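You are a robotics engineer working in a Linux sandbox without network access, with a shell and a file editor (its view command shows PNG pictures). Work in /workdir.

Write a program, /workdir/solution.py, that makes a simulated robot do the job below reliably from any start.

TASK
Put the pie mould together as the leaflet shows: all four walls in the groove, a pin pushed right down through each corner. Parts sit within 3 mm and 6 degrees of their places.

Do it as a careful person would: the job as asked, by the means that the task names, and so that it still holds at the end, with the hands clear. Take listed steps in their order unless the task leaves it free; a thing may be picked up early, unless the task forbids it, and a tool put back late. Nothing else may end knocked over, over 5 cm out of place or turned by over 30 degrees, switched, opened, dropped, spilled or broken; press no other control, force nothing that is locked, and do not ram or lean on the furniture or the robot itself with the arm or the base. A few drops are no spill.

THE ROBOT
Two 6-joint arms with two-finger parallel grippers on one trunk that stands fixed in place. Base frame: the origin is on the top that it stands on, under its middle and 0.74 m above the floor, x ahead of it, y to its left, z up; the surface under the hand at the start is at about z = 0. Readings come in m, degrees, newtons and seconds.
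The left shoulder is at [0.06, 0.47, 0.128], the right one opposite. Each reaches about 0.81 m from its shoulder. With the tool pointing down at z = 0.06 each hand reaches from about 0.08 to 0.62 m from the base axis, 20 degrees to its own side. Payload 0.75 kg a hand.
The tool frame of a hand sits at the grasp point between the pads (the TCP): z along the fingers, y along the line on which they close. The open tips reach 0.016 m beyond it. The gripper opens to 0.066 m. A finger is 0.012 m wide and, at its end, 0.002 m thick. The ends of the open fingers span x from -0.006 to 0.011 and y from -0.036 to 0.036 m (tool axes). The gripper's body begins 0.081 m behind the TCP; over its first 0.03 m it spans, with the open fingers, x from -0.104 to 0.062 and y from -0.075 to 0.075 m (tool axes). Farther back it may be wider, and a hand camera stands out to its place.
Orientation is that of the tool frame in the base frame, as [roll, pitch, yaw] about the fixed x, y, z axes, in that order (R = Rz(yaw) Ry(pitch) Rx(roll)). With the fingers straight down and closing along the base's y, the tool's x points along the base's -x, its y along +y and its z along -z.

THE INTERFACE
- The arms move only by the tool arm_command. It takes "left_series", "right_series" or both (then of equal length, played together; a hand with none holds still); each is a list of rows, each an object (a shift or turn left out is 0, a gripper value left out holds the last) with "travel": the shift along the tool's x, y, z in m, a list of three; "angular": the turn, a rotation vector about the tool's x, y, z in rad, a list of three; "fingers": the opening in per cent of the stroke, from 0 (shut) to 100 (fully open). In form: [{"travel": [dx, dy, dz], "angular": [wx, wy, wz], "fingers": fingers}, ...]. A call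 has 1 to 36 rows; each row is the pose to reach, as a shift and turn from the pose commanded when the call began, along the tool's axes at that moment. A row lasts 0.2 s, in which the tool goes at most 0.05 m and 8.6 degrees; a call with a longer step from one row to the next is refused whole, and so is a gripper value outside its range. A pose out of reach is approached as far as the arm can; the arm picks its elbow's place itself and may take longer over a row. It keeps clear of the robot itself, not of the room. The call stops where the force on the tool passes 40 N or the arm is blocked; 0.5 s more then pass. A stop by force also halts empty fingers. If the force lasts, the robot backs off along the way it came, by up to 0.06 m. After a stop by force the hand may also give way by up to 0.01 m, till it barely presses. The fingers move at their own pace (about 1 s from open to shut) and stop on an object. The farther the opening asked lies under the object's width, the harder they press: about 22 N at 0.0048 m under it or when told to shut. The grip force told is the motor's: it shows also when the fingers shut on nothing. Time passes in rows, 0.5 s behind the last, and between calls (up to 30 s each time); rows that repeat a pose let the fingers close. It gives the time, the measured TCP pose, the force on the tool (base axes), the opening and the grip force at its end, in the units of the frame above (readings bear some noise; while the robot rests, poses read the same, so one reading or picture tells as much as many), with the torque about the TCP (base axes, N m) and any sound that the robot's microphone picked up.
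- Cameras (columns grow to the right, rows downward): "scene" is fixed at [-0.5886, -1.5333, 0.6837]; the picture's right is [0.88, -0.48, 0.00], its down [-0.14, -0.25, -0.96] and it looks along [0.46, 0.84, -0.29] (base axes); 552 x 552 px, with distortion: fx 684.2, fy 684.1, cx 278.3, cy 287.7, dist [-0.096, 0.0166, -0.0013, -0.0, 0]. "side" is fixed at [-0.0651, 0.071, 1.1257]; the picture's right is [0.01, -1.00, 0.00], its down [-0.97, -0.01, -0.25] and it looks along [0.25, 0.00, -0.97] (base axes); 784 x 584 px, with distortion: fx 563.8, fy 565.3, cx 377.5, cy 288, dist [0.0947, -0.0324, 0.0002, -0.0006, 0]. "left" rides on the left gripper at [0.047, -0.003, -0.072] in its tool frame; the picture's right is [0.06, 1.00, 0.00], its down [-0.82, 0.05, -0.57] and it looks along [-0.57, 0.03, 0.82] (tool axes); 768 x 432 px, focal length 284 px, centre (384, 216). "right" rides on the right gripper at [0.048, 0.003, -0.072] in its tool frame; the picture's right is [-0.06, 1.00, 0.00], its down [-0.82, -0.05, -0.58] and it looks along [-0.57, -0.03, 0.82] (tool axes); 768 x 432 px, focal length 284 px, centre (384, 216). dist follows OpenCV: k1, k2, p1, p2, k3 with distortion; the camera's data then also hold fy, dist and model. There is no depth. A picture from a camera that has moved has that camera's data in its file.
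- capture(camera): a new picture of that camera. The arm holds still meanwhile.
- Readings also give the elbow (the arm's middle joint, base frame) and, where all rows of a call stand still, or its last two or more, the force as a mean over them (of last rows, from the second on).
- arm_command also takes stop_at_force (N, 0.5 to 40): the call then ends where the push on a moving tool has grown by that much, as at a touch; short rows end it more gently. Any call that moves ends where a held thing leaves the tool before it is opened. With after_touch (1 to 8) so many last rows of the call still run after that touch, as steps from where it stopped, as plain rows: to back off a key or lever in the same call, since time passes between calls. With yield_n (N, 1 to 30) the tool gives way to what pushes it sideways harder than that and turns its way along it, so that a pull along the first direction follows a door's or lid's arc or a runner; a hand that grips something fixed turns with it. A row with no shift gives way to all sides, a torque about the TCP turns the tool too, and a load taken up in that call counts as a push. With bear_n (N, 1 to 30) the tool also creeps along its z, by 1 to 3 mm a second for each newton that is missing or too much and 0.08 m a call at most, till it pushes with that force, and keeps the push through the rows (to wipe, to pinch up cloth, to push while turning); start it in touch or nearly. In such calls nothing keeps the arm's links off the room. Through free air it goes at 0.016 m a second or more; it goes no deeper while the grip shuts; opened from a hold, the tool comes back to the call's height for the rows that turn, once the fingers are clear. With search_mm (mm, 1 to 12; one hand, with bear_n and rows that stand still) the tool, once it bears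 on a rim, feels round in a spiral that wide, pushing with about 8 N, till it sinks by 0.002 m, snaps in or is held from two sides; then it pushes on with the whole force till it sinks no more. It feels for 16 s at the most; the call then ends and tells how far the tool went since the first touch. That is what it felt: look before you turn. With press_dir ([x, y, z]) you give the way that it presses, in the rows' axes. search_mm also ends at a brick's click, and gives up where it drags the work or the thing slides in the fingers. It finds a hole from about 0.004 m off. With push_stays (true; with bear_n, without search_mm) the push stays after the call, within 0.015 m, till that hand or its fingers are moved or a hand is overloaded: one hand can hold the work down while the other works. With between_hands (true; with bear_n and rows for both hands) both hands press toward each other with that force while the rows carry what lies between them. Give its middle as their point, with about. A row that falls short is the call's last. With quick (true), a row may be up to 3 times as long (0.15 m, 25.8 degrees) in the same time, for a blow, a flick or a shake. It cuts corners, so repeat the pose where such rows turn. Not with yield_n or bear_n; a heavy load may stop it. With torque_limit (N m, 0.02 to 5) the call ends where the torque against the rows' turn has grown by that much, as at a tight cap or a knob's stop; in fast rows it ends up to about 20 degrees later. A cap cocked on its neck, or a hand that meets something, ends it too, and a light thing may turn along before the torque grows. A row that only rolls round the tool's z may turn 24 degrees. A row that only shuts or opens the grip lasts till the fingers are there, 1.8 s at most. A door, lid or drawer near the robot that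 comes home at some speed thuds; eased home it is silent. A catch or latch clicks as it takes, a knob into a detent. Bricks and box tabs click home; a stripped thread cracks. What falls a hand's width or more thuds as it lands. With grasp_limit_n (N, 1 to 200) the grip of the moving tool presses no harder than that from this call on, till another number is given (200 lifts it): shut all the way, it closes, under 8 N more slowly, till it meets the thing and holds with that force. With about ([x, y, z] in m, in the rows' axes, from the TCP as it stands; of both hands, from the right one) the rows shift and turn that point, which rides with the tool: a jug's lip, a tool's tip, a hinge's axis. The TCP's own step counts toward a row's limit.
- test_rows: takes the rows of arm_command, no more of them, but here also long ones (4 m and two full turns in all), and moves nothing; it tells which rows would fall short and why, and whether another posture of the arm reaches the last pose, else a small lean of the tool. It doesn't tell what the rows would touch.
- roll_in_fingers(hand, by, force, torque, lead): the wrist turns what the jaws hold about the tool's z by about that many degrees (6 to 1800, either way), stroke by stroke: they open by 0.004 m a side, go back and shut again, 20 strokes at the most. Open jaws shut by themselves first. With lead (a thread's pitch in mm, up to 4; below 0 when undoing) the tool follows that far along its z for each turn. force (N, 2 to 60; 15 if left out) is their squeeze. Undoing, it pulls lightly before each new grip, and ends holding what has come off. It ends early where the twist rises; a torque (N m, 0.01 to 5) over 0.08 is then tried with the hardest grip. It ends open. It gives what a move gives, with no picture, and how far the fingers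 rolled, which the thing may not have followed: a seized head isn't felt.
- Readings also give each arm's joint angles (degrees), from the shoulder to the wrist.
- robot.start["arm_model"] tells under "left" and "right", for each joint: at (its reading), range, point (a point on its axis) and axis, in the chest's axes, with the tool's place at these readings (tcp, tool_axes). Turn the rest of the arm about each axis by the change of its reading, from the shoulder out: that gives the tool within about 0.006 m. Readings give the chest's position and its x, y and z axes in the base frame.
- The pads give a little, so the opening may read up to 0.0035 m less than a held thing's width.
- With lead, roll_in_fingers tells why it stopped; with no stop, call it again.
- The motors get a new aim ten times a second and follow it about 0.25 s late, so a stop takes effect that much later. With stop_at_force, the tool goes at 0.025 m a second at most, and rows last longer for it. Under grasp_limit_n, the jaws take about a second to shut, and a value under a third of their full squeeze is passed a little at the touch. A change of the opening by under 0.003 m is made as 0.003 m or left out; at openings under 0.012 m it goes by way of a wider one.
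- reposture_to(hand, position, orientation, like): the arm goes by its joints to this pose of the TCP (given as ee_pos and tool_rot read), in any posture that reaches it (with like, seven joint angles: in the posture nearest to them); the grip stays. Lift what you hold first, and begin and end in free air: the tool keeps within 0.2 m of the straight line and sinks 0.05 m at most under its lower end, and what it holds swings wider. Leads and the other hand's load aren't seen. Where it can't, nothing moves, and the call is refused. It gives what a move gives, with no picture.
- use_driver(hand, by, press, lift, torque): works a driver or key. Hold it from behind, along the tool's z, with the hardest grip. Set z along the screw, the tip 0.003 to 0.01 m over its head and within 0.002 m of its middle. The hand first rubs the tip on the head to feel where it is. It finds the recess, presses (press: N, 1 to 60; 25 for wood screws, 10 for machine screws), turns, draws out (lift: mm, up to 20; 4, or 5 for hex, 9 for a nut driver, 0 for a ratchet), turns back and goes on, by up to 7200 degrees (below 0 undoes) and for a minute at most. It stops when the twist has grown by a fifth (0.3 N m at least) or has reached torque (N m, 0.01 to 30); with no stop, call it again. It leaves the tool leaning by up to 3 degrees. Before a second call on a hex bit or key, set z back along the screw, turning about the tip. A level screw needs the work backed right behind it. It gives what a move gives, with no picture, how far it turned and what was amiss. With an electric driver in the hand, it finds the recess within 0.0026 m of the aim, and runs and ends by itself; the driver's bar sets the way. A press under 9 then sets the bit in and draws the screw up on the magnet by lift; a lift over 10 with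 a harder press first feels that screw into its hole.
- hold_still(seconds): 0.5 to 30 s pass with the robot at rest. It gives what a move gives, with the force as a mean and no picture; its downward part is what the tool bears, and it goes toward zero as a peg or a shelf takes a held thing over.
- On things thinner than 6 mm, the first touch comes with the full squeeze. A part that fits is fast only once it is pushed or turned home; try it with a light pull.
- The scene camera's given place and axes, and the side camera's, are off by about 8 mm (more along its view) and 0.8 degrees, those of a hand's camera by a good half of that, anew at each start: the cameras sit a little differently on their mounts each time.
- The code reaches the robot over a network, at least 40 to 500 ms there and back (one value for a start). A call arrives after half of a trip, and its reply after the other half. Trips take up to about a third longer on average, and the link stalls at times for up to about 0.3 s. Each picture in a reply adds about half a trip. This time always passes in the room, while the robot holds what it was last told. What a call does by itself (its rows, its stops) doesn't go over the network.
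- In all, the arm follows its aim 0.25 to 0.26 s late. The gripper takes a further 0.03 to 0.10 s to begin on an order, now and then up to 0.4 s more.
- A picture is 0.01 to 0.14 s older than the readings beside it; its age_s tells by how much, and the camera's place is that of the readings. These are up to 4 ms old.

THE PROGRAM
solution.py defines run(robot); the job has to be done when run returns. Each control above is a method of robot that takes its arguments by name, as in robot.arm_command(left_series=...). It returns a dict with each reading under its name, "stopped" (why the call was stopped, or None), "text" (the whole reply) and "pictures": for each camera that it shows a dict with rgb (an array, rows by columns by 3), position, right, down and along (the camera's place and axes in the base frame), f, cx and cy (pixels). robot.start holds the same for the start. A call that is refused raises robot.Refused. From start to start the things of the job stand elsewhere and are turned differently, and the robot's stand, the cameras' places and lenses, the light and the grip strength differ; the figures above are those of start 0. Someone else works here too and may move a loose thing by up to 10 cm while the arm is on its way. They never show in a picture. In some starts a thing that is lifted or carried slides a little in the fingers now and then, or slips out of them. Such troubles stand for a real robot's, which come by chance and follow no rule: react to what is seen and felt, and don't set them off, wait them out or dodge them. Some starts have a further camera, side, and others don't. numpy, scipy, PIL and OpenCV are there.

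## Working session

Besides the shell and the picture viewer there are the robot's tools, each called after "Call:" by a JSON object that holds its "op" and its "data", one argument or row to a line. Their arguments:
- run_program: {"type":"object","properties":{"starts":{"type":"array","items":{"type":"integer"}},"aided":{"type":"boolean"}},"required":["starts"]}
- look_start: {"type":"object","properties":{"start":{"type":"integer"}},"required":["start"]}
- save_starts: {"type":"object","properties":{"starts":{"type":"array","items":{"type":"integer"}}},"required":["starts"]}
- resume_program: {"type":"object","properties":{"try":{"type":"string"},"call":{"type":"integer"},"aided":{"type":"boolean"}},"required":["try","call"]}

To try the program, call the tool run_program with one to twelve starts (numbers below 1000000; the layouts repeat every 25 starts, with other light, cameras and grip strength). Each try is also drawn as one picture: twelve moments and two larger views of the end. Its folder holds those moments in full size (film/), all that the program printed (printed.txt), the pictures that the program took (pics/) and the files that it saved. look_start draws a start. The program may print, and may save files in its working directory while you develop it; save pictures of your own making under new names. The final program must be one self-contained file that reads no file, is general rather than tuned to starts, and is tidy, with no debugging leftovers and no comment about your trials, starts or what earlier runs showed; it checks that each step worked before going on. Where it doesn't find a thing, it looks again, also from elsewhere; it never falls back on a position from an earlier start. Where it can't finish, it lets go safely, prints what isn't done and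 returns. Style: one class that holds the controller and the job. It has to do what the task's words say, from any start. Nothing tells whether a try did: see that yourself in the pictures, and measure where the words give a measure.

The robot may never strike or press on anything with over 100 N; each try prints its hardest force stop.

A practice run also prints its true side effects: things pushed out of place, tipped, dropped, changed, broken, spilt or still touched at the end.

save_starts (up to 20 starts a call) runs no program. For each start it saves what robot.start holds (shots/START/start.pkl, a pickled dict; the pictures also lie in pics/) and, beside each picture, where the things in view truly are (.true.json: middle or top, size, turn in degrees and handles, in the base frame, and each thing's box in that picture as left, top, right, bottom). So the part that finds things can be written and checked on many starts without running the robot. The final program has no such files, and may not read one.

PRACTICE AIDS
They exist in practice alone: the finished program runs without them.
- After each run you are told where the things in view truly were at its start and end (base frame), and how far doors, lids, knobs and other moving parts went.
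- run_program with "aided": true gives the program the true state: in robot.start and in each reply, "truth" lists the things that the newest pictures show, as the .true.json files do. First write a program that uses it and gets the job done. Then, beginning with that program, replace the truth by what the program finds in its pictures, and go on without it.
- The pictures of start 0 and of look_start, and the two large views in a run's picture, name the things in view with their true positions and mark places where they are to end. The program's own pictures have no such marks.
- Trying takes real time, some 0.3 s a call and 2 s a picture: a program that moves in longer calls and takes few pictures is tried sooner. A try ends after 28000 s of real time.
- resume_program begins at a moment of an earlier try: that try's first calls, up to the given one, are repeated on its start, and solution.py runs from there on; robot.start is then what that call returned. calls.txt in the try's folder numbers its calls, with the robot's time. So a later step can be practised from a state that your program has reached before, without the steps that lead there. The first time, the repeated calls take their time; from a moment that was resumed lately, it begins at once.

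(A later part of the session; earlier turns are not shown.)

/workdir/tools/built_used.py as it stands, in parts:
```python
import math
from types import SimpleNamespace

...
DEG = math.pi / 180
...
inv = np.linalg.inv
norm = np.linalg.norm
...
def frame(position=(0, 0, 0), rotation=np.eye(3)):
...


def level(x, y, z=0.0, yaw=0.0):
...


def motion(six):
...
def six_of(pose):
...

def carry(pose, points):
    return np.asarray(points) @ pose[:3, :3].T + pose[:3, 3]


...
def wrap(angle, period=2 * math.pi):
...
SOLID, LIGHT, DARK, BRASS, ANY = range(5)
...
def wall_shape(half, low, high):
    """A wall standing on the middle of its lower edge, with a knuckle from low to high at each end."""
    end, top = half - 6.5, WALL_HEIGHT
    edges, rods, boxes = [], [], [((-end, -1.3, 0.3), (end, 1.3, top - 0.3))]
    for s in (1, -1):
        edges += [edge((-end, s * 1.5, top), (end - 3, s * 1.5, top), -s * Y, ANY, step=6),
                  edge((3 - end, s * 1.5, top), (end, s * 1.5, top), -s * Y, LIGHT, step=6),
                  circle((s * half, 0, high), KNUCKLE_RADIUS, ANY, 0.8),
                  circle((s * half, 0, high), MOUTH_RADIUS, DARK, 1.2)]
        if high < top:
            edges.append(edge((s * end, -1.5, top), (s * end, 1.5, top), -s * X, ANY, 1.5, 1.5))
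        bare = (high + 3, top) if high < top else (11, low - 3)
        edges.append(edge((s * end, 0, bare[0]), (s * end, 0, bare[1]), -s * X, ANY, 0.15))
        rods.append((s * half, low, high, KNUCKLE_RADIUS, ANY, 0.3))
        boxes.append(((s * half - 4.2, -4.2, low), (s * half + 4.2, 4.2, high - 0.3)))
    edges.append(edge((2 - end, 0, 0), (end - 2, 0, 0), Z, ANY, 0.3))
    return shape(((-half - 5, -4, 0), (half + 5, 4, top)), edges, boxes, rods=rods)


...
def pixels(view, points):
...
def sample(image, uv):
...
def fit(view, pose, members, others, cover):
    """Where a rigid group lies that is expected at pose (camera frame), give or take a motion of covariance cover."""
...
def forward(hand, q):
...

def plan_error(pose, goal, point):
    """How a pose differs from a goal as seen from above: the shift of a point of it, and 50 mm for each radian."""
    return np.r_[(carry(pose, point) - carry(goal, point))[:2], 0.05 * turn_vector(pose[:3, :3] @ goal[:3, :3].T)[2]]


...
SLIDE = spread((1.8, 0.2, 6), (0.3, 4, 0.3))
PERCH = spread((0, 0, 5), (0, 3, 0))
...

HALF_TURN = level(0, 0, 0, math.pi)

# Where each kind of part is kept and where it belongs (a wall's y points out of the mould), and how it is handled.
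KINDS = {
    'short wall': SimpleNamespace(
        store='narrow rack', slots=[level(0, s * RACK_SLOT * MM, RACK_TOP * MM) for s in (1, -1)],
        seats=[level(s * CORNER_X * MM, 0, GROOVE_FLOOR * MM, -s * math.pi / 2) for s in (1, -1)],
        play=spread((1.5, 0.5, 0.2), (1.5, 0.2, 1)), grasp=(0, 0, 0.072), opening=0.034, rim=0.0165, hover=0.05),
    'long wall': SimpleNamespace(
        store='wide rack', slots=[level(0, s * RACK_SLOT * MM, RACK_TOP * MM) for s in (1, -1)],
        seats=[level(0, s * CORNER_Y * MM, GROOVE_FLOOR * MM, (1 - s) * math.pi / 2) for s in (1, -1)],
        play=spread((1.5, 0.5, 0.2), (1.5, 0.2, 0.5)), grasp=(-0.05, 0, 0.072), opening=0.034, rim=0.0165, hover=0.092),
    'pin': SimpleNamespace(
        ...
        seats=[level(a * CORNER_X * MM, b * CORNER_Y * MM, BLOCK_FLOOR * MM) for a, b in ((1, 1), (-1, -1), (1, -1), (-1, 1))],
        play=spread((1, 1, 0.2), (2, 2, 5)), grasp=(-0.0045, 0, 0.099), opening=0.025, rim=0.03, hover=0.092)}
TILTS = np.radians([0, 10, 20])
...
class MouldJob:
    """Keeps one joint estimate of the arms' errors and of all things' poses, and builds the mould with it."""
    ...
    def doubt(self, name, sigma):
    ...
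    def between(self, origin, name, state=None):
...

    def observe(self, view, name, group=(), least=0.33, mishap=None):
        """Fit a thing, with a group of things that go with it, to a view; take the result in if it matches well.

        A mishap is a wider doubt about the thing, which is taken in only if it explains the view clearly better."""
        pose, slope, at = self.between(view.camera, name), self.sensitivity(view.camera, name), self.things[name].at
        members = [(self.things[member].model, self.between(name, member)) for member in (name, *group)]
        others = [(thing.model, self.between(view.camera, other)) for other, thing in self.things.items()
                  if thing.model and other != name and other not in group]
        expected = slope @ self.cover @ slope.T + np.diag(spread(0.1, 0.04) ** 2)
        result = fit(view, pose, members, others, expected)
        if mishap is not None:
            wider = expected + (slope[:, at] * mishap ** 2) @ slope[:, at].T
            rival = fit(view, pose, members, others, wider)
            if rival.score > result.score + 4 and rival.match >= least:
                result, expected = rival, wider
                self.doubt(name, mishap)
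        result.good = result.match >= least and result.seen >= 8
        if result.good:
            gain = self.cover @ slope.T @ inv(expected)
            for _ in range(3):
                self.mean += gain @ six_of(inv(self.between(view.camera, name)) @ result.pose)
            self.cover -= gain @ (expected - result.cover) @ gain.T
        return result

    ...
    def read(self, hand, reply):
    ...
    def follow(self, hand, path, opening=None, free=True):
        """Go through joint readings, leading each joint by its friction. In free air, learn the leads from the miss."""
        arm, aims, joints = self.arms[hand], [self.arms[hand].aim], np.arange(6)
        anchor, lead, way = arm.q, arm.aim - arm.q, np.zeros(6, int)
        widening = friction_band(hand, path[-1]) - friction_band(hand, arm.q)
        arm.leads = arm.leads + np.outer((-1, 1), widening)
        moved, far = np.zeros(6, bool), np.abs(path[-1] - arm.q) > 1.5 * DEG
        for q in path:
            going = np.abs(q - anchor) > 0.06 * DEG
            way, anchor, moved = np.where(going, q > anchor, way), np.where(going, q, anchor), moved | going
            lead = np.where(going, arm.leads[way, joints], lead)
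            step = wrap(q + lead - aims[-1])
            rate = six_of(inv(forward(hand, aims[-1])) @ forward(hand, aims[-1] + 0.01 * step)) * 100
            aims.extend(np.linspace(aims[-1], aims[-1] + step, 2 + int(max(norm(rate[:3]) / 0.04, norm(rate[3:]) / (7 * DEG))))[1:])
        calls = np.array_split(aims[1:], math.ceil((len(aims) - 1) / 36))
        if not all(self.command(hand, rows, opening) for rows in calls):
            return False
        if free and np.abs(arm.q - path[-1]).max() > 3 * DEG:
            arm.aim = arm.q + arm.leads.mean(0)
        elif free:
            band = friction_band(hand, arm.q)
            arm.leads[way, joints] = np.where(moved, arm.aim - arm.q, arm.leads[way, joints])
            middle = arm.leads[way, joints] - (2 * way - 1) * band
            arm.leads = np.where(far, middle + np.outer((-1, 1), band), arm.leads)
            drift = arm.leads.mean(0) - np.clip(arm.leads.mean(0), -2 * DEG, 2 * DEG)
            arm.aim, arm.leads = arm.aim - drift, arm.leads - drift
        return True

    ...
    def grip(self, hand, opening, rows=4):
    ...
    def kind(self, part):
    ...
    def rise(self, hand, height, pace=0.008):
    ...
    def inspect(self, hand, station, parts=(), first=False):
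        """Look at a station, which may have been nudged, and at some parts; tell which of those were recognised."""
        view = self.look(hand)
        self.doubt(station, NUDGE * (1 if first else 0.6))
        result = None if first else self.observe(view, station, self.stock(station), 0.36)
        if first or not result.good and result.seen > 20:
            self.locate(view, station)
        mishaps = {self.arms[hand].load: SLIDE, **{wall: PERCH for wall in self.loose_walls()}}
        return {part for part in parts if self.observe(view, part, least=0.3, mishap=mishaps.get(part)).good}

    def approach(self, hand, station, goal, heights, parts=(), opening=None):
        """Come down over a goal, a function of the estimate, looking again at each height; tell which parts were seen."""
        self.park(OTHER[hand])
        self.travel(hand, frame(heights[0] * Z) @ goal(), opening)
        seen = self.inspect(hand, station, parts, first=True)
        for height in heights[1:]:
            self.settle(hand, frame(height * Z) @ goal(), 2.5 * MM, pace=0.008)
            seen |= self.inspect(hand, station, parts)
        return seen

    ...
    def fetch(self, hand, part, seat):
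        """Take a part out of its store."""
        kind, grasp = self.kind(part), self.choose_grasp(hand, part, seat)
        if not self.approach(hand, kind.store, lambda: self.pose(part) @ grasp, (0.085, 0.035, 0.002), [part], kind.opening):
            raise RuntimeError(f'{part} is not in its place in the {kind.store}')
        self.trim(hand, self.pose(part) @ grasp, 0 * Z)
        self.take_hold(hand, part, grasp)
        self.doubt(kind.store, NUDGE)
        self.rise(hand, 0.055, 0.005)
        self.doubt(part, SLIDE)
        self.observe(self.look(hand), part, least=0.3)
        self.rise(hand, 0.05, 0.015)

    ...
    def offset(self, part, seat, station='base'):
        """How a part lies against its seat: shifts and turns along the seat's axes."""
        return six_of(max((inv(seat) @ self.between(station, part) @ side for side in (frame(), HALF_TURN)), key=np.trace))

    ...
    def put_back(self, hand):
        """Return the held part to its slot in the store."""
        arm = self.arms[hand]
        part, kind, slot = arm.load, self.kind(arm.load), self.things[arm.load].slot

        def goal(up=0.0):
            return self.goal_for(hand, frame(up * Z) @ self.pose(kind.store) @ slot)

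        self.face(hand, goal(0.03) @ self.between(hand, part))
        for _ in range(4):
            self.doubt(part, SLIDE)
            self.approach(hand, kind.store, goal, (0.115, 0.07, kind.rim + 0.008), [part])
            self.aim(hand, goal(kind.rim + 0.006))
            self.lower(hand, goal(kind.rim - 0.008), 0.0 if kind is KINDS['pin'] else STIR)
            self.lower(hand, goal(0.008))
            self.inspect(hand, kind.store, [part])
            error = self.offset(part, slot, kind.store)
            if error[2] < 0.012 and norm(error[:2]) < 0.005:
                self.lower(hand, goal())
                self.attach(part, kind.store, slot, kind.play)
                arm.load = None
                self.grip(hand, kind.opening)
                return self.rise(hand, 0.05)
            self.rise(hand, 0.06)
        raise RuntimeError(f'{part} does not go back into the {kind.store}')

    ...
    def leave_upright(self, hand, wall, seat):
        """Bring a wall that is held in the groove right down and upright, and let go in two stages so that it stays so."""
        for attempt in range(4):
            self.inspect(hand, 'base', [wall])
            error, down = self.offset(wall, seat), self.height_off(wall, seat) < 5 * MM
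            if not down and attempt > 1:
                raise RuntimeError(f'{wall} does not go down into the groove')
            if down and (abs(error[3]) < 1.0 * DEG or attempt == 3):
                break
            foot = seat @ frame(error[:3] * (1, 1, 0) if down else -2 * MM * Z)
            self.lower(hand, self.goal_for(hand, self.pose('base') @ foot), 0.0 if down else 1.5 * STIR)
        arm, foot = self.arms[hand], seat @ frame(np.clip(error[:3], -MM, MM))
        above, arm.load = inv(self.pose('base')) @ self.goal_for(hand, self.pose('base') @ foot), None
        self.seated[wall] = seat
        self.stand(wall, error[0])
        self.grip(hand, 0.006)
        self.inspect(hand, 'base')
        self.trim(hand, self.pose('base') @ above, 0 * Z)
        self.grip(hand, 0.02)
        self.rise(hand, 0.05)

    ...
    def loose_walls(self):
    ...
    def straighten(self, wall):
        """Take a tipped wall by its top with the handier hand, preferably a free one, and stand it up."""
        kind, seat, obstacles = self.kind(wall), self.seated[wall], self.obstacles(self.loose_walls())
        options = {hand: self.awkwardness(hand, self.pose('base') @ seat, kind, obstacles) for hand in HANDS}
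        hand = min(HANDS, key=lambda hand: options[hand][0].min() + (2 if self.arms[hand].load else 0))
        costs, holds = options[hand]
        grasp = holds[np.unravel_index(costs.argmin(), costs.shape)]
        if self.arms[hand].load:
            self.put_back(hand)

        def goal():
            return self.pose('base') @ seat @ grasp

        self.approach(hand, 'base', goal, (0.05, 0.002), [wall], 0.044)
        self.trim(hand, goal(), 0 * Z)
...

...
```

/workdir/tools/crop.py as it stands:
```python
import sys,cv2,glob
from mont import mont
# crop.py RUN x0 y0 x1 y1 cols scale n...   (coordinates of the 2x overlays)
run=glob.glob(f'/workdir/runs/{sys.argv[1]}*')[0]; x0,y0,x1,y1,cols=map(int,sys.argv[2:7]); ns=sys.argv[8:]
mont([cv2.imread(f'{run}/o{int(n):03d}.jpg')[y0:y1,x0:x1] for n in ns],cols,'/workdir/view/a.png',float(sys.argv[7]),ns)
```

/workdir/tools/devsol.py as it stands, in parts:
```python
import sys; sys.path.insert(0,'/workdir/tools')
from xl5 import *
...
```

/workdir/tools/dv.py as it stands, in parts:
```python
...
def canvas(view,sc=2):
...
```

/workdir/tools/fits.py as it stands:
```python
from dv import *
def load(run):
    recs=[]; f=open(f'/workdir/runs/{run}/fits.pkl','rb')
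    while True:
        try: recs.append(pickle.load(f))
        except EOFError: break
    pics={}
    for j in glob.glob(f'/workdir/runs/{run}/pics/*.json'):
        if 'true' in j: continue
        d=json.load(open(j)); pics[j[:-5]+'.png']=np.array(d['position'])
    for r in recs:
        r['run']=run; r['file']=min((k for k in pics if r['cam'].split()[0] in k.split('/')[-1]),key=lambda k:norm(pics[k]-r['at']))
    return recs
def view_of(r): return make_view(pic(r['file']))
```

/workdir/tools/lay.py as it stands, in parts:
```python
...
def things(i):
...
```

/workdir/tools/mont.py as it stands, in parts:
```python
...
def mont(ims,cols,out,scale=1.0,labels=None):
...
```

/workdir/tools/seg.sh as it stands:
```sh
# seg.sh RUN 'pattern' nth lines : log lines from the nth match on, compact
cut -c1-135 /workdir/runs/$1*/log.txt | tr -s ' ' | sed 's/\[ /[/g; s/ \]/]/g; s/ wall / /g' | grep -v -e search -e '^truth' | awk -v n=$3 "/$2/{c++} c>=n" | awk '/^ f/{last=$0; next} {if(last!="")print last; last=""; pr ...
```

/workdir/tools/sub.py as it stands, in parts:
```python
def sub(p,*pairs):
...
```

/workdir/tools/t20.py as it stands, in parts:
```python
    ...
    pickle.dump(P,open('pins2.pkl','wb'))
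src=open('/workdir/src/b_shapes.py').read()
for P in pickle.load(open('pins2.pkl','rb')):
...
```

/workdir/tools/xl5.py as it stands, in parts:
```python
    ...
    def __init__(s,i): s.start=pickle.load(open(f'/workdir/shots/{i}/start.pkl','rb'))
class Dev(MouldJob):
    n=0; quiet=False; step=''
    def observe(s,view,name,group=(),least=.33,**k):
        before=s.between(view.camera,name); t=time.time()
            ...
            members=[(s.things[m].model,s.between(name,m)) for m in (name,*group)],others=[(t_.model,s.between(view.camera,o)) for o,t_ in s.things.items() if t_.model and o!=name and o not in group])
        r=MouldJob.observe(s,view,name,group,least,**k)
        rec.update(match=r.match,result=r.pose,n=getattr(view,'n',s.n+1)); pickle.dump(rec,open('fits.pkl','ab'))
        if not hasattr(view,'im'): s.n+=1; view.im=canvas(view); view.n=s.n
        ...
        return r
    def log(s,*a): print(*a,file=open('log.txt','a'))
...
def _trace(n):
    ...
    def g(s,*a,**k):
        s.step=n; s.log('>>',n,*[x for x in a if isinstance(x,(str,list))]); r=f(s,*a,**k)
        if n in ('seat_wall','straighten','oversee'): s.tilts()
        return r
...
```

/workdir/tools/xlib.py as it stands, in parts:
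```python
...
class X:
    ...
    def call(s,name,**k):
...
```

```bash
cd /workdir; cat > /tmp/e1.py <<'E'
import sys; sys.path.insert(0,'/workdir/tools')
from sub import sub
sub('src/b_shapes.py',("-s * X, ANY, 1.5, 1.5))","-s * X, ANY, 4.0, 1.5))"))
sub('src/d_arm.py',("def plan_error(",'''def rows_between(hand, start, end):
    """Joint angles from start (left out) to end, in the fewest steps that each fit into one row of a call."""
    for count in itertools.count(2):
        steps = np.linspace(start, start + wrap(end - start), count)
        poses = np.array([forward(hand, q) for q in steps])
        motions = np.array([six_of(pose) for pose in inv(poses[:-1]) @ poses[1:]])
        if norm(motions[:, :3], axis=1).max() < 0.042 and norm(motions[:, 3:], axis=1).max() < 7.2 * DEG:
            return steps[1:]


def plan_error('''))
sub('src/a_geom.py',("import math\n","import itertools\nimport math\n"))
sub('src/e_core.py',
(("            step = wrap(q + lead - aims[-1])","        calls = np.array_split"),"            aims.extend(rows_between(hand, aims[-1], q + lead))\n"),
("least=0.33, mishap=None):","least=0.33, mishaps=()):"),
("A mishap is a wider doubt about the thing, which is taken in only if it explains the view clearly better.","A mishap is a motion of the thing with a doubt about it, which is taken in if it explains the view clearly better."),
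(("        if mishap is not None:","        result.good ="),'''        for shift, sigma in mishaps:
            rival = fit(view, pose @ shift, members, others, expected + (slope[:, at] * sigma ** 2) @ slope[:, at].T)
            if rival.score > result.score + 3.5 and rival.match >= least:
                self.things[name].after = self.things[name].after @ shift
                self.doubt(name, sigma)
                return self.observe(view, name, group, least)
'''),
("grasp=(0, 0, 0.072), opening=0.034, rim=0.0165, hover=0.05)","grasp=(0, 0, 0.058), clear=0.05, opening=0.034, rim=0.0165, hover=0.05)"),
("grasp=(-0.05, 0, 0.072), opening=0.034","grasp=(-0.05, 0, 0.058), clear=0.05, opening=0.034"),
("grasp=(-0.0045, 0, 0.099), opening","grasp=(-0.0045, 0, 0.099), clear=0.035, opening"),
("HALF_TURN = level(0, 0, 0, math.pi)\n\n",""),
)
sub('src/a_geom.py',("def carry(",'''HALF_TURN = level(0, 0, 0, math.pi)


def nearer(pose):
    """A pose or its half turn about its own z, whichever is turned less."""
    return max((pose, pose @ HALF_TURN), key=np.trace)


def carry('''))
sub('src/h_job.py',
(("        mishaps = {self.arms","    def approach"),'''        return {part for part in parts if self.observe(view, part, least=0.3, mishaps=self.mishaps(hand, part)).good}

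    def mishaps(self, hand, part):
        """What may have become of a part unnoticed: slid in the fingers, come down in the groove, or caught above it."""
        if part != self.arms[hand].load:
            return [(frame(), PERCH)] if part in self.loose_walls() else []
        errors = [(seat, self.offset(part, seat)) for seat in self.kind(part).seats if self.things[part].model != 'pin']
        return [(nearer(self.between(part, 'base') @ seat @ motion(error * (0, 1, 0, 1, 0, 1))), SLIDE * 0.3)
                for seat, error in errors if norm(error[:3]) < 0.014] + [(frame(), SLIDE)]

'''),
("(0.085, 0.035, 0.002), [part]","(kind.clear + 0.05, kind.clear, 0.002), [part]"),
("        return six_of(max((inv(seat) @ self.between(station, part) @ side for side in (frame(), HALF_TURN)), key=np.trace))","        return six_of(nearer(inv(seat) @ self.between(station, part)))"),
("                return self.rise(hand, 0.05)","                return self.rise(hand, kind.clear + 0.012)"),
("        self.grip(hand, 0.02)\n        self.rise(hand, 0.05)","        self.grip(hand, 0.02)\n        self.rise(hand, self.kind(wall).clear + 0.012)"),
("goal, (0.05, 0.002), [wall], 0.044)","goal, (kind.clear + 0.012, 0.002), [wall], 0.044)"),
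)
sub('tools/xl5.py',
("class Dev(MouldJob):\n    n=0; quiet=False; step=''\n",'''class Counted:
    def __init__(s,r): s.r=r; s.calls=0; s.start=r.start; s.Refused=r.Refused; s.last=None
    def __getattr__(s,k):
        f=getattr(s.r,k)
        def g(**a): s.calls+=1; s.last=f(**a); return s.last
        return g
class Dev(MouldJob):
    n=0; quiet=False; step=''
    def __init__(s,robot): MouldJob.__init__(s,Counted(robot) if hasattr(robot,'Refused') else robot)
    def command(s,*a,**k):
        r=MouldJob.command(s,*a,**k)
        if not r:
            t=s.robot.last['text']; s.log(f'HALT #{s.robot.calls}',s.robot.last['stopped'],[l[:400] for l in t.split('\\n') if 'reach' in l])
        return r
'''),
("s.log('>>',n,*[x for x in a if isinstance(x,(str,list))]);","s.log('>>',n,*[x for x in a if isinstance(x,(str,list))],f'#{s.robot.calls}');"),
("        r=MouldJob.observe(s,view,name,group,least,**k)\n","        s.depth=getattr(s,'depth',0)+1; r=MouldJob.observe(s,view,name,group,least,**k); s.depth-=1\n        if s.depth: s.log('  MISHAP',name); return r\n"),
)
E
python /tmp/e1.py; cat tools/sub.py; cp tools/devsol.py solution.py; cd tools; python -c "import xl5"; rm -f built_used.py ../built_used.py; grep -n 'nearer\|HALF_TURN =' ../src/*.py
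```

```text
def sub(p,*pairs):
    p='/workdir/'+p; s=open(p).read()
    for a,b in pairs:
        if isinstance(a,tuple): i=s.index(a[0]); j=s.index(a[1],i); s=s[:i]+b+s[j:]
        else: assert a in s,a; s=s.replace(a,b)
    open(p,'w').write(s)
../src/a_geom.py:44:HALF_TURN = level(0, 0, 0, math.pi)
../src/a_geom.py:47:def nearer(pose):
../src/h_job.py:24:        return [(nearer(self.between(part, 'base') @ seat @ motion(error * (0, 1, 0, 1, 0, 1))), SLIDE * 0.3)
../src/h_job.py:77:        return six_of(nearer(inv(seat) @ self.between(station, part)))
```

Call:
{"op": "run_program", "data": {
  "starts": [57,58,67,68,70,73,64,72],
  "aided": true
}}

```text
start 57: the program ran to its end; ended at 809 s after 379 calls; force stops 0; side effects: none; picture: runs/032_start57/film.png
truly, at the start (base frame, m): mould base middle [0.219, 0.001, 0.007], turned 167.0 degrees; short mould wall middle [0.05, 0.167, 0.052], turned 86.0 degrees; long mould wall middle [0.057, -0.182, 0.052], turned 90.0 degrees; short mould wall middle [-0.01, 0.171, 0.052], turned 86.0 degrees; long mould wall middle [-0.003, -0.182, 0.052], turned 90.0 degrees; corner pin middle [0.297, 0.144, 0.058], turned 110.0 degrees; corner pin middle [0.284, 0.187, 0.058], turned 110.0 degrees; corner pin middle [0.269, 0.229, 0.058], turned 110.0 degrees; corner pin middle [0.252, 0.274, 0.058], turned 110.0 degrees; pin block middle [0.275, 0.209, 0.018], turned 110.0 degrees; narrow rack middle [0.02, 0.169, 0.015], turned 86.0 degrees; wide rack middle [0.027, -0.182, 0.015], turned 90.0 degrees
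truly, at the end (base frame, m): mould base middle [0.162, 0.061, 0.007], turned 98.0 degrees; short mould wall middle [0.174, -0.03, 0.044], turned -173.0 degrees; long mould wall middle [0.199, 0.066, 0.044], turned 98.0 degrees; short mould wall middle [0.15, 0.152, 0.044], turned -172.0 degrees; long mould wall middle [0.125, 0.056, 0.044], turned 98.0 degrees; corner pin middle [0.113, 0.147, 0.058], turned 98.0 degrees; corner pin middle [0.211, -0.025, 0.058], turned 98.0 degrees; corner pin middle [0.187, 0.156, 0.058], turned 98.0 degrees; corner pin middle [0.137, -0.036, 0.058], turned 98.0 degrees; pin block middle [0.276, 0.21, 0.018], turned 109.0 degrees
The mould is together.

start 58: the program ran to its end; ended at 877 s after 487 calls; force stops 0; side effects: none; picture: runs/032_start58/film.png
truly, at the start (base frame, m): mould base middle [0.197, 0.101, 0.007], turned -5.0 degrees; short mould wall middle [0.1, 0.272, 0.052], turned 95.0 degrees; long mould wall middle [0.072, -0.167, 0.052], turned 123.0 degrees; short mould wall middle [0.041, 0.267, 0.052], turned 95.0 degrees; long mould wall middle [0.022, -0.2, 0.052], turned 123.0 degrees; corner pin middle [0.227, 0.207, 0.058], turned 89.0 degrees; corner pin middle [0.231, 0.252, 0.058], turned 89.0 degrees; corner pin middle [0.232, 0.297, 0.058], turned 89.0 degrees; corner pin middle [0.232, 0.344, 0.058], turned 89.0 degrees; pin block middle [0.23, 0.276, 0.018], turned 89.0 degrees; narrow rack middle [0.07, 0.269, 0.015], turned 95.0 degrees; wide rack middle [0.047, -0.183, 0.015], turned 123.0 degrees
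truly, at the end (base frame, m): mould base middle [0.185, 0.066, 0.007], turned 24.0 degrees; short mould wall middle [0.269, 0.102, 0.044], turned 114.0 degrees; long mould wall middle [0.17, 0.1, 0.044], turned 24.0 degrees; short mould wall middle [0.1, 0.029, 0.044], turned 113.0 degrees; long mould wall middle [0.2, 0.032, 0.044], turned 24.0 degrees; corner pin middle [0.115, -0.005, 0.058], turned 24.0 degrees; corner pin middle [0.255, 0.136, 0.058], turned -156.0 degrees; corner pin middle [0.086, 0.063, 0.058], turned 24.0 degrees; corner pin middle [0.284, 0.069, 0.058], turned -156.0 degrees; pin block middle [0.229, 0.278, 0.018], turned 89.0 degrees; narrow rack middle [0.071, 0.269, 0.015], turned 95.0 degrees
The mould is together.

start 67: the program ran to its end; ended at 814 s after 464 calls; force stops 0; side effects: none; picture: runs/032_start67/film.png
truly, at the start (base frame, m): mould base middle [0.075, 0.132, 0.007], turned 12.0 degrees; short mould wall middle [0.085, 0.306, 0.052], turned 122.0 degrees; long mould wall middle [0.259, -0.109, 0.052], turned 107.0 degrees; short mould wall middle [0.034, 0.275, 0.052], turned 122.0 degrees; long mould wall middle [0.202, -0.127, 0.052], turned 107.0 degrees; corner pin middle [0.235, 0.258, 0.058], turned 75.0 degrees; corner pin middle [0.249, 0.3, 0.058], turned 75.0 degrees; corner pin middle [0.261, 0.344, 0.058], turned 75.0 degrees; corner pin middle [0.273, 0.39, 0.058], turned 75.0 degrees; pin block middle [0.254, 0.324, 0.018], turned 75.0 degrees; narrow rack middle [0.06, 0.291, 0.015], turned 122.0 degrees; wide rack middle [0.23, -0.118, 0.015], turned 107.0 degrees
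truly, at the end (base frame, m): mould base middle [0.098, 0.09, 0.007], turned -78.0 degrees; short mould wall middle [0.079, 0.18, 0.044], turned 12.0 degrees; long mould wall middle [0.062, 0.082, 0.044], turned 102.0 degrees; short mould wall middle [0.118, 0.0, 0.044], turned 11.0 degrees; long mould wall middle [0.137, 0.097, 0.044], turned 102.0 degrees; corner pin middle [0.156, 0.007, 0.058], turned 102.0 degrees; corner pin middle [0.043, 0.172, 0.058], turned 103.0 degrees; corner pin middle [0.082, -0.008, 0.058], turned 103.0 degrees; corner pin middle [0.112, 0.193, 0.059], turned 102.0 degrees; pin block middle [0.254, 0.324, 0.018], turned 75.0 degrees; narrow rack middle [0.061, 0.291, 0.015], turned 122.0 degrees
The mould is together.

start 68: the program ran to its end; ended at 778 s after 413 calls; force stops 0; side effects: none; picture: runs/032_start68/film.png
truly, at the start (base frame, m): mould base middle [0.114, 0.137, 0.007], turned -11.0 degrees; short mould wall middle [0.093, 0.29, 0.052], turned 95.0 degrees; long mould wall middle [0.115, -0.26, 0.052], turned 63.0 degrees; short mould wall middle [0.033, 0.285, 0.052], turned 95.0 degrees; long mould wall middle [0.061, -0.232, 0.052], turned 63.0 degrees; corner pin middle [0.187, 0.284, 0.058], turned 58.0 degrees; corner pin middle [0.213, 0.321, 0.058], turned 58.0 degrees; corner pin middle [0.236, 0.36, 0.058], turned 58.0 degrees; corner pin middle [0.261, 0.401, 0.058], turned 58.0 degrees; pin block middle [0.224, 0.342, 0.018], turned 58.0 degrees; narrow rack middle [0.063, 0.287, 0.015], turned 95.0 degrees; wide rack middle [0.088, -0.246, 0.015], turned 63.0 degrees
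truly, at the end (base frame, m): mould base middle [0.122, 0.096, 0.007], turned -69.0 degrees; short mould wall middle [0.154, 0.009, 0.044], turned 21.0 degrees; long mould wall middle [0.157, 0.109, 0.044], turned 110.0 degrees; short mould wall middle [0.091, 0.182, 0.044], turned 21.0 degrees; long mould wall middle [0.088, 0.082, 0.044], turned 111.0 degrees; corner pin middle [0.056, 0.168, 0.058], turned 113.0 degrees; corner pin middle [0.189, 0.023, 0.058], turned 111.0 degrees; corner pin middle [0.125, 0.195, 0.058], turned -69.0 degrees; corner pin middle [0.12, -0.005, 0.058], turned -69.0 degrees; pin block middle [0.221, 0.345, 0.018], turned 59.0 degrees; narrow rack middle [0.062, 0.287, 0.015], turned 95.0 degrees; wide rack middle [0.085, -0.245, 0.015], turned 64.0 degrees
The mould is together.

start 70: the program ran to its end; ended at 832 s after 430 calls; force stops 0; side effects: none; picture: runs/032_start70/film.png
truly, at the start (base frame, m): mould base middle [0.268, 0.069, 0.007], turned -106.0 degrees; short mould wall middle [0.227, -0.17, 0.052], turned -76.0 degrees; long mould wall middle [0.034, 0.254, 0.052], turned -101.0 degrees; short mould wall middle [0.285, -0.156, 0.052], turned -76.0 degrees; long mould wall middle [0.093, 0.242, 0.052], turned -101.0 degrees; corner pin middle [0.07, -0.138, 0.058], turned -77.0 degrees; corner pin middle [0.077, -0.182, 0.058], turned -77.0 degrees; corner pin middle [0.088, -0.226, 0.058], turned -77.0 degrees; corner pin middle [0.099, -0.272, 0.058], turned -77.0 degrees; narrow rack middle [0.256, -0.163, 0.015], turned -76.0 degrees; leaflet middle [0.489, 0.149, 0.133], turned -92.0 degrees; pin block middle [0.084, -0.205, 0.018], turned -77.0 degrees; wide rack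 middle [0.064, 0.248, 0.015], turned -101.0 degrees
truly, at the end (base frame, m): mould base middle [0.149, -0.013, 0.007], turned -76.0 degrees; short mould wall middle [0.127, 0.077, 0.044], turned -166.0 degrees; long mould wall middle [0.113, -0.021, 0.044], turned -76.0 degrees; short mould wall middle [0.172, -0.102, 0.044], turned -166.0 degrees; long mould wall middle [0.185, -0.003, 0.044], turned -76.0 degrees; corner pin middle [0.136, -0.111, 0.058], turned -77.0 degrees; corner pin middle [0.163, 0.086, 0.058], turned -76.0 degrees; corner pin middle [0.207, -0.092, 0.058], turned -76.0 degrees; corner pin middle [0.091, 0.068, 0.058], turned -74.0 degrees; wide rack middle [0.063, 0.248, 0.015], turned -101.0 degrees; narrow rack middle [0.252, -0.166, 0.015], turned -76.0 degrees; pin block middle [0.085, -0.21, 0.018], turned -77.0 degrees; leaflet middle [0.489, 0.149, 0.133], turned -92.0 degrees
Setback: short wall 2 has slipped out of the fingers.
The mould is together.

start 73: the program ran to its end; ended at 702 s after 376 calls; force stops 0; side effects: none; picture: runs/032_start73/film.png
truly, at the start (base frame, m): mould base middle [0.179, 0.019, 0.007], turned 91.0 degrees; short mould wall middle [0.175, -0.151, 0.052], turned -94.0 degrees; long mould wall middle [0.155, 0.311, 0.052], turned -107.0 degrees; short mould wall middle [0.235, -0.155, 0.052], turned -94.0 degrees; long mould wall middle [0.213, 0.294, 0.052], turned -107.0 degrees; corner pin middle [0.091, -0.154, 0.058], turned -112.0 degrees; corner pin middle [0.072, -0.195, 0.058], turned -112.0 degrees; corner pin middle [0.055, -0.237, 0.058], turned -112.0 degrees; corner pin middle [0.037, -0.281, 0.058], turned -112.0 degrees; leaflet middle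 [0.451, 0.011, 0.133], turned -71.0 degrees; narrow rack middle [0.205, -0.153, 0.015], turned -94.0 degrees; wide rack middle [0.184, 0.303, 0.015], turned -107.0 degrees; pin block middle [0.064, -0.218, 0.018], turned -112.0 degrees
truly, at the end (base frame, m): mould base middle [0.126, 0.01, 0.007], turned 111.0 degrees; short mould wall middle [0.094, 0.096, 0.044], turned -159.0 degrees; long mould wall middle [0.091, -0.002, 0.044], turned -69.0 degrees; short mould wall middle [0.159, -0.075, 0.044], turned -159.0 degrees; long mould wall middle [0.161, 0.024, 0.044], turned -69.0 degrees; corner pin middle [0.125, -0.088, 0.058], turned -69.0 degrees; corner pin middle [0.128, 0.11, 0.058], turned -70.0 degrees; corner pin middle [0.193, -0.062, 0.058], turned -71.0 degrees; corner pin middle [0.059, 0.083, 0.058], turned -72.0 degrees; wide rack middle [0.182, 0.303, 0.015], turned -106.0 degrees; pin block middle [0.064, -0.221, 0.018], turned -112.0 degrees; narrow rack middle [0.205, -0.153, 0.015], turned -95.0 degrees
The mould is together.

start 64: the program ran to its end; ended at 753 s after 406 calls; force stops 0; side effects: none; picture: runs/032_start64/film.png
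truly, at the start (base frame, m): mould base middle [0.151, 0.016, 0.007], turned 104.0 degrees; short mould wall middle [-0.004, 0.257, 0.052], turned 91.0 degrees; long mould wall middle [0.111, -0.226, 0.052], turned 91.0 degrees; short mould wall middle [-0.064, 0.255, 0.052], turned 91.0 degrees; long mould wall middle [0.051, -0.227, 0.052], turned 91.0 degrees; corner pin middle [0.115, 0.182, 0.058], turned 77.0 degrees; corner pin middle [0.128, 0.225, 0.058], turned 77.0 degrees; corner pin middle [0.138, 0.269, 0.058], turned 77.0 degrees; corner pin middle [0.149, 0.315, 0.058], turned 77.0 degrees; pin block middle [0.132, 0.248, 0.018], turned 77.0 degrees; wide rack middle [0.081, -0.226, 0.015], turned 91.0 degrees; narrow rack middle [-0.034, 0.256, 0.015], turned 91.0 degrees
truly, at the end (base frame, m): mould base middle [0.161, 0.031, 0.007], turned 84.0 degrees; short mould wall middle [0.153, -0.061, 0.044], turned 174.0 degrees; long mould wall middle [0.198, 0.028, 0.044], turned 84.0 degrees; short mould wall middle [0.17, 0.123, 0.044], turned 175.0 degrees; long mould wall middle [0.124, 0.034, 0.044], turned 84.0 degrees; corner pin middle [0.133, 0.125, 0.058], turned 86.0 degrees; corner pin middle [0.189, -0.064, 0.058], turned 85.0 degrees; corner pin middle [0.207, 0.119, 0.058], turned 84.0 degrees; corner pin middle [0.115, -0.058, 0.058], turned 84.0 degrees; pin block middle [0.129, 0.252, 0.018], turned 76.0 degrees; wide rack middle [0.081, -0.226, 0.015], turned 91.0 degrees
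The mould is together.

start 72: the program ran to its end; ended at 827 s after 429 calls; force stops 0; side effects: none; picture: runs/032_start72/film.png
truly, at the start (base frame, m): mould base middle [0.19, 0.116, 0.007], turned -4.0 degrees; short mould wall middle [0.189, -0.179, 0.052], turned -98.0 degrees; long mould wall middle [0.186, 0.377, 0.052], turned -109.0 degrees; short mould wall middle [0.249, -0.188, 0.052], turned -98.0 degrees; long mould wall middle [0.243, 0.357, 0.052], turned -109.0 degrees; corner pin middle [0.1, -0.13, 0.058], turned -118.0 degrees; corner pin middle [0.077, -0.169, 0.058], turned -118.0 degrees; corner pin middle [0.055, -0.208, 0.058], turned -118.0 degrees; corner pin middle [0.033, -0.25, 0.058], turned -118.0 degrees; wide rack middle [0.214, 0.367, 0.015], turned -109.0 degrees; narrow rack middle [0.219, -0.184, 0.015], turned -98.0 degrees
truly, at the end (base frame, m): mould base middle [0.191, -0.033, 0.007], turned -23.0 degrees; short mould wall middle [0.277, -0.069, 0.044], turned -113.0 degrees; long mould wall middle [0.206, 0.001, 0.044], turned -23.0 degrees; short mould wall middle [0.107, 0.003, 0.044], turned -113.0 degrees; long mould wall middle [0.178, -0.068, 0.044], turned -23.0 degrees; corner pin middle [0.121, 0.038, 0.058], turned -23.0 degrees; corner pin middle [0.263, -0.103, 0.058], turned 156.0 degrees; corner pin middle [0.093, -0.032, 0.058], turned -24.0 degrees; corner pin middle [0.291, -0.036, 0.058], turned 159.0 degrees; wide rack middle [0.213, 0.367, 0.015], turned -109.0 degrees; narrow rack middle [0.219, -0.184, 0.015], turned -98.0 degrees
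The mould is together.
```

```bash
cd /workdir; cat > tools/summ.py <<'E'
import sys,glob,re,math
import numpy as np
def check(T):
    b=[t for t in T if t[0]=='mould']
    if not b: return 'no base'
    c,a=np.array(b[0][1]),math.radians(b[0][2]); R=np.array([[math.cos(a),math.sin(a),0],[-math.sin(a),math.cos(a),0],[0,0,1]]); out={}; bad=[]
    for n,p,y,t in T:
        nom={'short':(92,0,44),'long ':(0,37,44),'corne':(92,37,58)}.get(n)
        if nom:
            q=R@(np.array(p)-c*(1,1,0))*1000; e=np.linalg.norm(np.abs(q)-nom); dy=abs((y-b[0][2]-(90 if n=='short' else 0)+90)%180-90)
            out.setdefault(n,[]).append((e,dy,t))
            if e>2.9 or dy>5 or t>2: bad.append(f'{n}{q.round().astype(int)} yaw{dy:.0f} tilt{t}')
    n=sum(map(len,out.values())); m=np.max(sum(out.values(),[]),0)
    return ('OK' if not bad and n==8 else f'FAIL n{n} {bad}')+f' {m[0]:.1f}/{m[1]:.0f}/{m[2]:.0f}'
if __name__=='__main__':
  for d in sorted(glob.glob(f'/workdir/runs/{sys.argv[1]}*'),key=lambda d:int(d.split('start')[1])):
    L=open(d+'/log.txt').read().split('\n'); step=''; ev=[]
    for l in L:
        if l.startswith('>>'): step=l[3:]
        if l.startswith('!!'): ev.append(f'[{step}: {l[11:]}]')
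    c=lambda k:sum(l.startswith('>> '+k) for l in L); k=lambda k:sum(k in l for l in L)
    T=[l for l in L if l.startswith('truth')][-1]; T=eval(T[T.index('['):]) if '[' in T else []
    print(d.split('start')[1],check(T),'slide',c('slide_base'),'str',c('straighten'),'back',c('put_back'),'BAD',k('BAD'),'mis',k('MISHAP'),'halt',k('HALT'),'noent',k('ENTER False'),*ev[:6])
E
python tools/summ.py 032; grep HALT runs/032*/log.txt | cut -c1-420 | head -5; sh tools/seg.sh 032_start67 '>> seat_pin' 4 70
```

```text
57 OK 1.7/1/1 slide 1 str 2 back 0 BAD 2 mis 1 halt 0 noent 0
58 OK 1.6/1/0 slide 1 str 7 back 0 BAD 0 mis 31 halt 0 noent 0
64 OK 1.7/2/1 slide 1 str 3 back 0 BAD 2 mis 2 halt 0 noent 0
67 FAIL n8 ['long [ 1 40 44] yaw0 tilt4', 'corne[93 39 58] yaw0 tilt3', 'corne[-98  35  59] yaw0 tilt5'] 6.2/1/5 slide 1 str 6 back 0 BAD 0 mis 5 halt 3 noent 0
68 OK 2.0/2/1 slide 1 str 3 back 0 BAD 0 mis 2 halt 0 noent 0
70 OK 1.3/2/1 slide 1 str 4 back 0 BAD 1 mis 1 halt 0 noent 0 [fetch right short wall 2 #62: short wall 2 has slipped out of the fingers]
72 OK 1.8/2/1 slide 1 str 4 back 0 BAD 0 mis 6 halt 0 noent 0
73 OK 1.3/3/1 slide 1 str 2 back 0 BAD 3 mis 5 halt 0 noent 0
runs/032_start67/log.txt:HALT #190 None ["right hand out of reach, approached as far as the arm can: row 6 (row 6: the arm would meet the robot's body; short by 0.006 m and 0.0 degrees)"]
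runs/032_start67/log.txt:HALT #204 None ["right hand out of reach, approached as far as the arm can: row 15 (row 15: the arm would meet the robot's body; short by 0.003 m and 1.0 degrees)"]
runs/032_start67/log.txt:HALT #205 None ["right hand out of reach, approached as far as the arm can: row 1 (row 1: the arm would meet the robot's body; short by 0.008 m and 1.0 degrees)"]
>> seat_pin left pin 4 #438
 f l 23 err [2.1 3. -4. 0.7 -0.1 0.1] [0.8 1.9 -0.4] 0.0029 z 0.215 e 107 
 o127 l base m 0.65 n 94 |x| 0.7 d [-1.2 -2.2 -0.6 -0.3 0.2 -0.2] 
 o127 l pin 4 m 0.52 n 63 |x| 1.6 d [9.5 0.5 -2.5 0.2 -4.8 0.1] 
REL pin 4 [18.9 -21.1 100.8 0.8 -4.4 0.4]
 f l 5 err [0.1 -0.8 -0. 0.1 -0. 0.4] [-1.4 1.9 -1.5] 0.0029 z 0.219 e 105 
 o128 l base m 0.71 n 116 |x| 0.5 d [0.2 -0.2 -0.2 0.2 -0.1 0.2] 
 o129 l mouth m 0.60 n 46 |x| 0.2 d [0.4 0.4 -0. -0. 0. -0.] 
 f l 7 err [-0.3 0.2 1.3 0. -0.1 -0.6] [0.1 0.1 0.4] 0.0029 z 0.205 e 108 
 o130 l mouth m 0.58 n 42 |x| 0.3 d [0.5 0.4 -0. -0. -0. -0.] 
 f l 3 err [0.2 -0.6 -0.2 -0.1 -0. -0.] [0. -0.3 0.7] 0.0029 z 0.203 e 108 
 trim [-0.4 -1.6 9.9 -0.2 -0.4 -0.2]
 f l 10 err [-0.9 1.4 0.3 0.2 0.1 -0.2] [0.5 -1. 1.2] 0.0029 z 0.183 e 108 
 o131 l mouth m 0.61 n 41 |x| 0.1 d [0.2 0.1 -0. -0. -0. -0.] 
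ENTER True [1.7 0.6 11.8]
 o132 l base m 0.71 n 113 |x| 0.5 d [-0.4 -0.7 -0.1 0. -0. -0.] 
 f l 9 err [0.6 0.7 -0.1 0.2 -0. -0.3] [0.5 -2.7 -0.2] 0.0029 z 0.167 e 114 
 o133 l base m 0.73 n 105 |x| 0.4 d [-0.2 0.4 0.2 0.2 -0.1 0.] 
 f l 10 err [0.7 -0.2 0.8 0. 0. -0.1] [0.6 0.6 1.6] 0.0029 z 0.149 e 117 
 o134 l base m 0.70 n 99 |x| 0.4 d [0.1 -0.1 -0. 0.2 -0. -0.1] 
 f l 18 err [1.1 0.6 0.6 -0. 0.1 0.1] [0.1 0.8 4.2] 0.0029 z 0.112 e 122 
 o135 l base m 0.60 n 98 |x| 0.9 d [0.2 1. 0.1 0.4 -0.1 0.5] 
 grip l (0.016,) 0.0158 [0.5 0.4 0.9]
 f l 8 err [-0.2 0.4 -0.8 -0. -0.1 -0.] [-0.4 -0.2 -1.2] 0.0158 z 0.150 e 117 
 o136 l base m 0.67 n 162 |x| 0.8 d [-0.2 -1. -0.1 -0.2 0. -0.6] 
 o136 l pin 4 m 0.43 n 47 |x| 1.5 d [-0.5 0.3 -2.8 -0.7 -1. 0.1] 
REL pin 4 [-0.6 0.3 -2.5 -0.5 -0.9 0.1]
```

```bash
cd /workdir; python tools/crop.py 032_start67 520 20 1020 620 4 0.75 128 131 134 136; grep -n -e '>> s' -e TILTS -e '>> fetch' runs/032_start67/log.txt | cut -c1-170 | sed "s/\[[-0-9., ]*\], //g" | tail -32
```

```text
200:TILTS [('short', 0), ('short', 0)]
201:>> fetch right long wall 1 #119
223:>> seat_wall right long wall 1 #135
269:TILTS [('short', 6), ('short', 6), ('long ', 2)]
281:TILTS [('short', 6), ('short', 6), ('long ', 2)]
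282:>> fetch right long wall 2 #170
300:>> seat_wall right long wall 2 #182
349:TILTS [('short', 6), ('long ', 3), ('short', 6), ('long ', 2)]
363:TILTS [('short', 6), ('long ', 3), ('short', 6), ('long ', 2)]
364:>> straighten long wall 2 #217
394:TILTS [('short', 6), ('long ', 3), ('short', 6), ('long ', 2)]
407:TILTS [('short', 6), ('long ', 3), ('short', 6), ('long ', 2)]
408:>> straighten long wall 2 #241
432:TILTS [('short', 6), ('long ', 0), ('short', 6), ('long ', 2)]
445:TILTS [('short', 6), ('long ', 0), ('short', 6), ('long ', 2)]
446:>> straighten short wall 1 #259
470:TILTS [('short', 6), ('long ', 0), ('short', 0), ('long ', 3)]
484:TILTS [('short', 6), ('long ', 0), ('short', 0), ('long ', 3)]
485:>> straighten long wall 1 #278
508:TILTS [('short', 6), ('long ', 0), ('short', 0), ('long ', 0)]
521:TILTS [('short', 6), ('long ', 0), ('short', 0), ('long ', 0)]
522:>> straighten short wall 2 #295
544:TILTS [('short', 0), ('long ', 0), ('short', 0), ('long ', 0)]
545:>> fetch left pin 1 #308
563:>> seat_pin left pin 1 #320
619:TILTS [('short', 0), ('long ', 0), ('short', 0), ('long ', 0)]
620:>> fetch left pin 2 #351
637:>> seat_pin left pin 2 #362
680:>> fetch left pin 3 #385
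703:>> seat_pin left pin 3 #402
734:>> fetch left pin 4 #425
753:>> seat_pin left pin 4 #438
```

View /workdir/view/a.png

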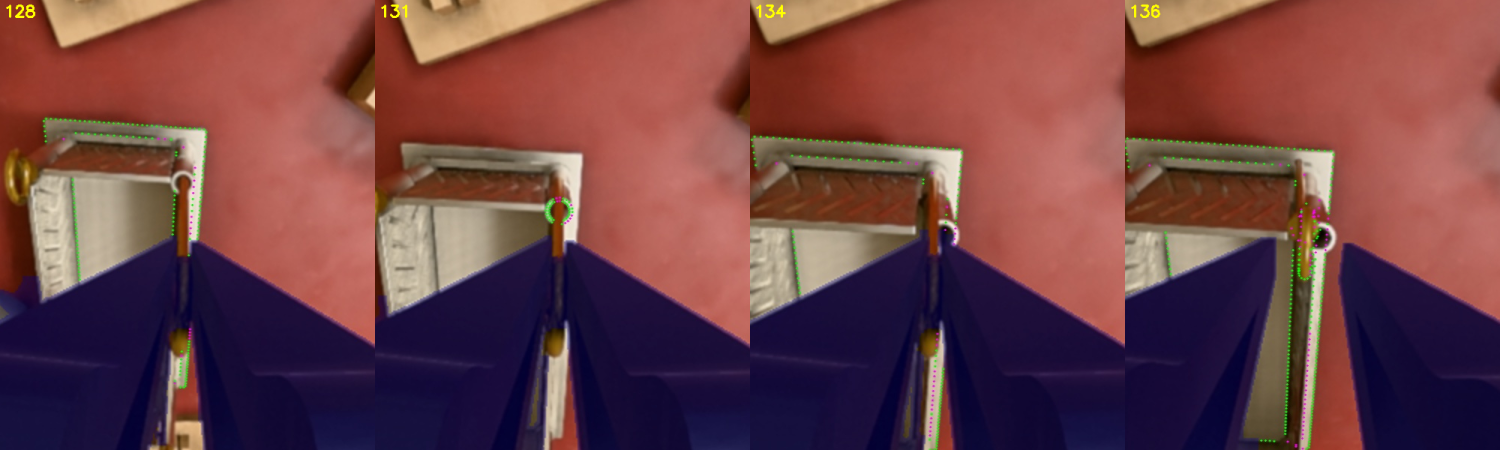

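```bash
cd /workdir; grep -e 'o12[4-7] l pin 4' -e 'MISHAP pin' runs/032_start67/log.txt; python tools/crop.py 032_start67 690 200 850 520 6 1.5 126 127 129 130 131 133
```

```text
  o124 l pin 4 m 0.54 n 64 |x| 0.4 d [-0.1  0.2 -0.1  0.   0.1  0.3] 
  o125 l pin 4 m 0.54 n 73 |x| 0.7 d [-0.2 -0.1  0.  -0.1 -0.   0.3] 
  o126 l pin 4 m 0.62 n 74 |x| 0.8 d [-1.   0.2 -2.1  0.3 -0.1  0. ] 
  o127 l pin 4 m 0.52 n 63 |x| 1.6 d [ 9.5  0.5 -2.5  0.2 -4.8  0.1] 
```

View /workdir/view/a.png

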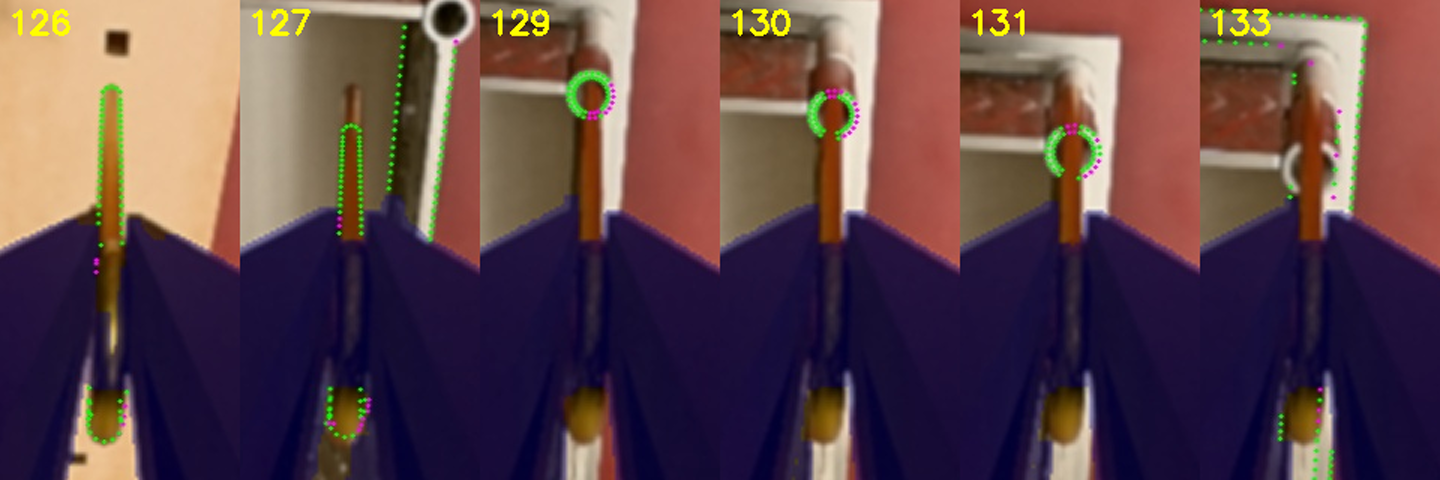

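```bash
cd /workdir/tools; cat > t41.py <<'E'
from fits import *
import re
ims=[];labs=[];rows=[]
for d in sorted(glob.glob('/workdir/runs/03[12]_start*')):
    R=load(d.split('/')[-1]); L=open(d+'/log.txt').read().split('\n')
    for i,l in enumerate(L):
        if l.startswith('ENTER') and 'mouth' in L[i-1]:
            n=int(L[i-1].split()[0][1:]); r=[x for x in R if x['n']==n and x['name']=='mouth'][-1]; v=view_of(r)
            a=np.arange(48)*math.pi/24; ring=pixels(v,carry(r['result'],4.9*MM*np.c_[np.cos(a),np.sin(a),0*a])); c=pixels(v,r['result'][:3,3])
            y=sample(v.image,ring[None])[0][:,3]; y=y-np.median(y); y=np.minimum(np.minimum(y,np.roll(y,1)),np.roll(y,-1)); up=ring[:,1]<c[1]
            rows.append((y[up].max(),y[~up].max(),f'{d[-2:]}:{n}',l.split()[1][0]))
            u=(c*2).astype(int); im=cv2.copyMakeBorder(canvas(v),40,40,40,40,0)[u[1]:u[1]+80,u[0]+5:u[0]+75]; ims.append(im)
o=sorted(range(len(rows)),key=lambda i:rows[i][0]-rows[i][1])
print(len(rows)); print([f'{rows[i][0]:.0f}/{rows[i][1]:.0f}{rows[i][3]}' for i in o])
o=o[:4]+o[-36:]
mont([ims[i] for i in o],10,'/workdir/view/a.png',2,[f'{rows[i][0]:.0f}/{rows[i][1]:.0f}{rows[i][3]}' for i in o])
E
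python t41.py
```

```text
84
['5/72T', '1/67T', '2/63T', '3/62T', '0/59T', '5/64T', '3/61T', '3/59T', '4/59T', '8/61T', '3/56T', '10/62T', '2/54T', '6/58T', '5/56T', '3/54T', '4/54T', '2/52T', '3/53T', '3/53T', '1/50T', '6/54T', '4/52T', '5/53T', '2/49T', '4/51T', '4/51T', '1/48T', '8/55T', '4/50T', '5/50T', '4/49T', '12/56T', '3/47T', '1/44T', '6/49T', '7/49T', '27/68F', '3/44T', '5/46T', '3/43T', '6/46T', '2/41T', '1/40T', '4/42T', '4/42T', '3/39T', '10/44F', '2/36T', '3/35T', '3/34T', '26/57F', '3/33T', '35/64F', '7/35T', '36/64F', '33/60T', '30/57F', '2/28T', '39/65F', '45/67F', '12/33T', '36/56F', '5/23T', '40/57F', '1/17T', '39/54F', '59/74F', '55/69T', '30/43F', '55/66F', '53/64F', '57/68F', '59/68T', '48/57T', '52/61F', '50/58F', '70/76F', '63/69F', '61/66F', '53/56F', '60/58F', '53/50F', '61/57F']
```

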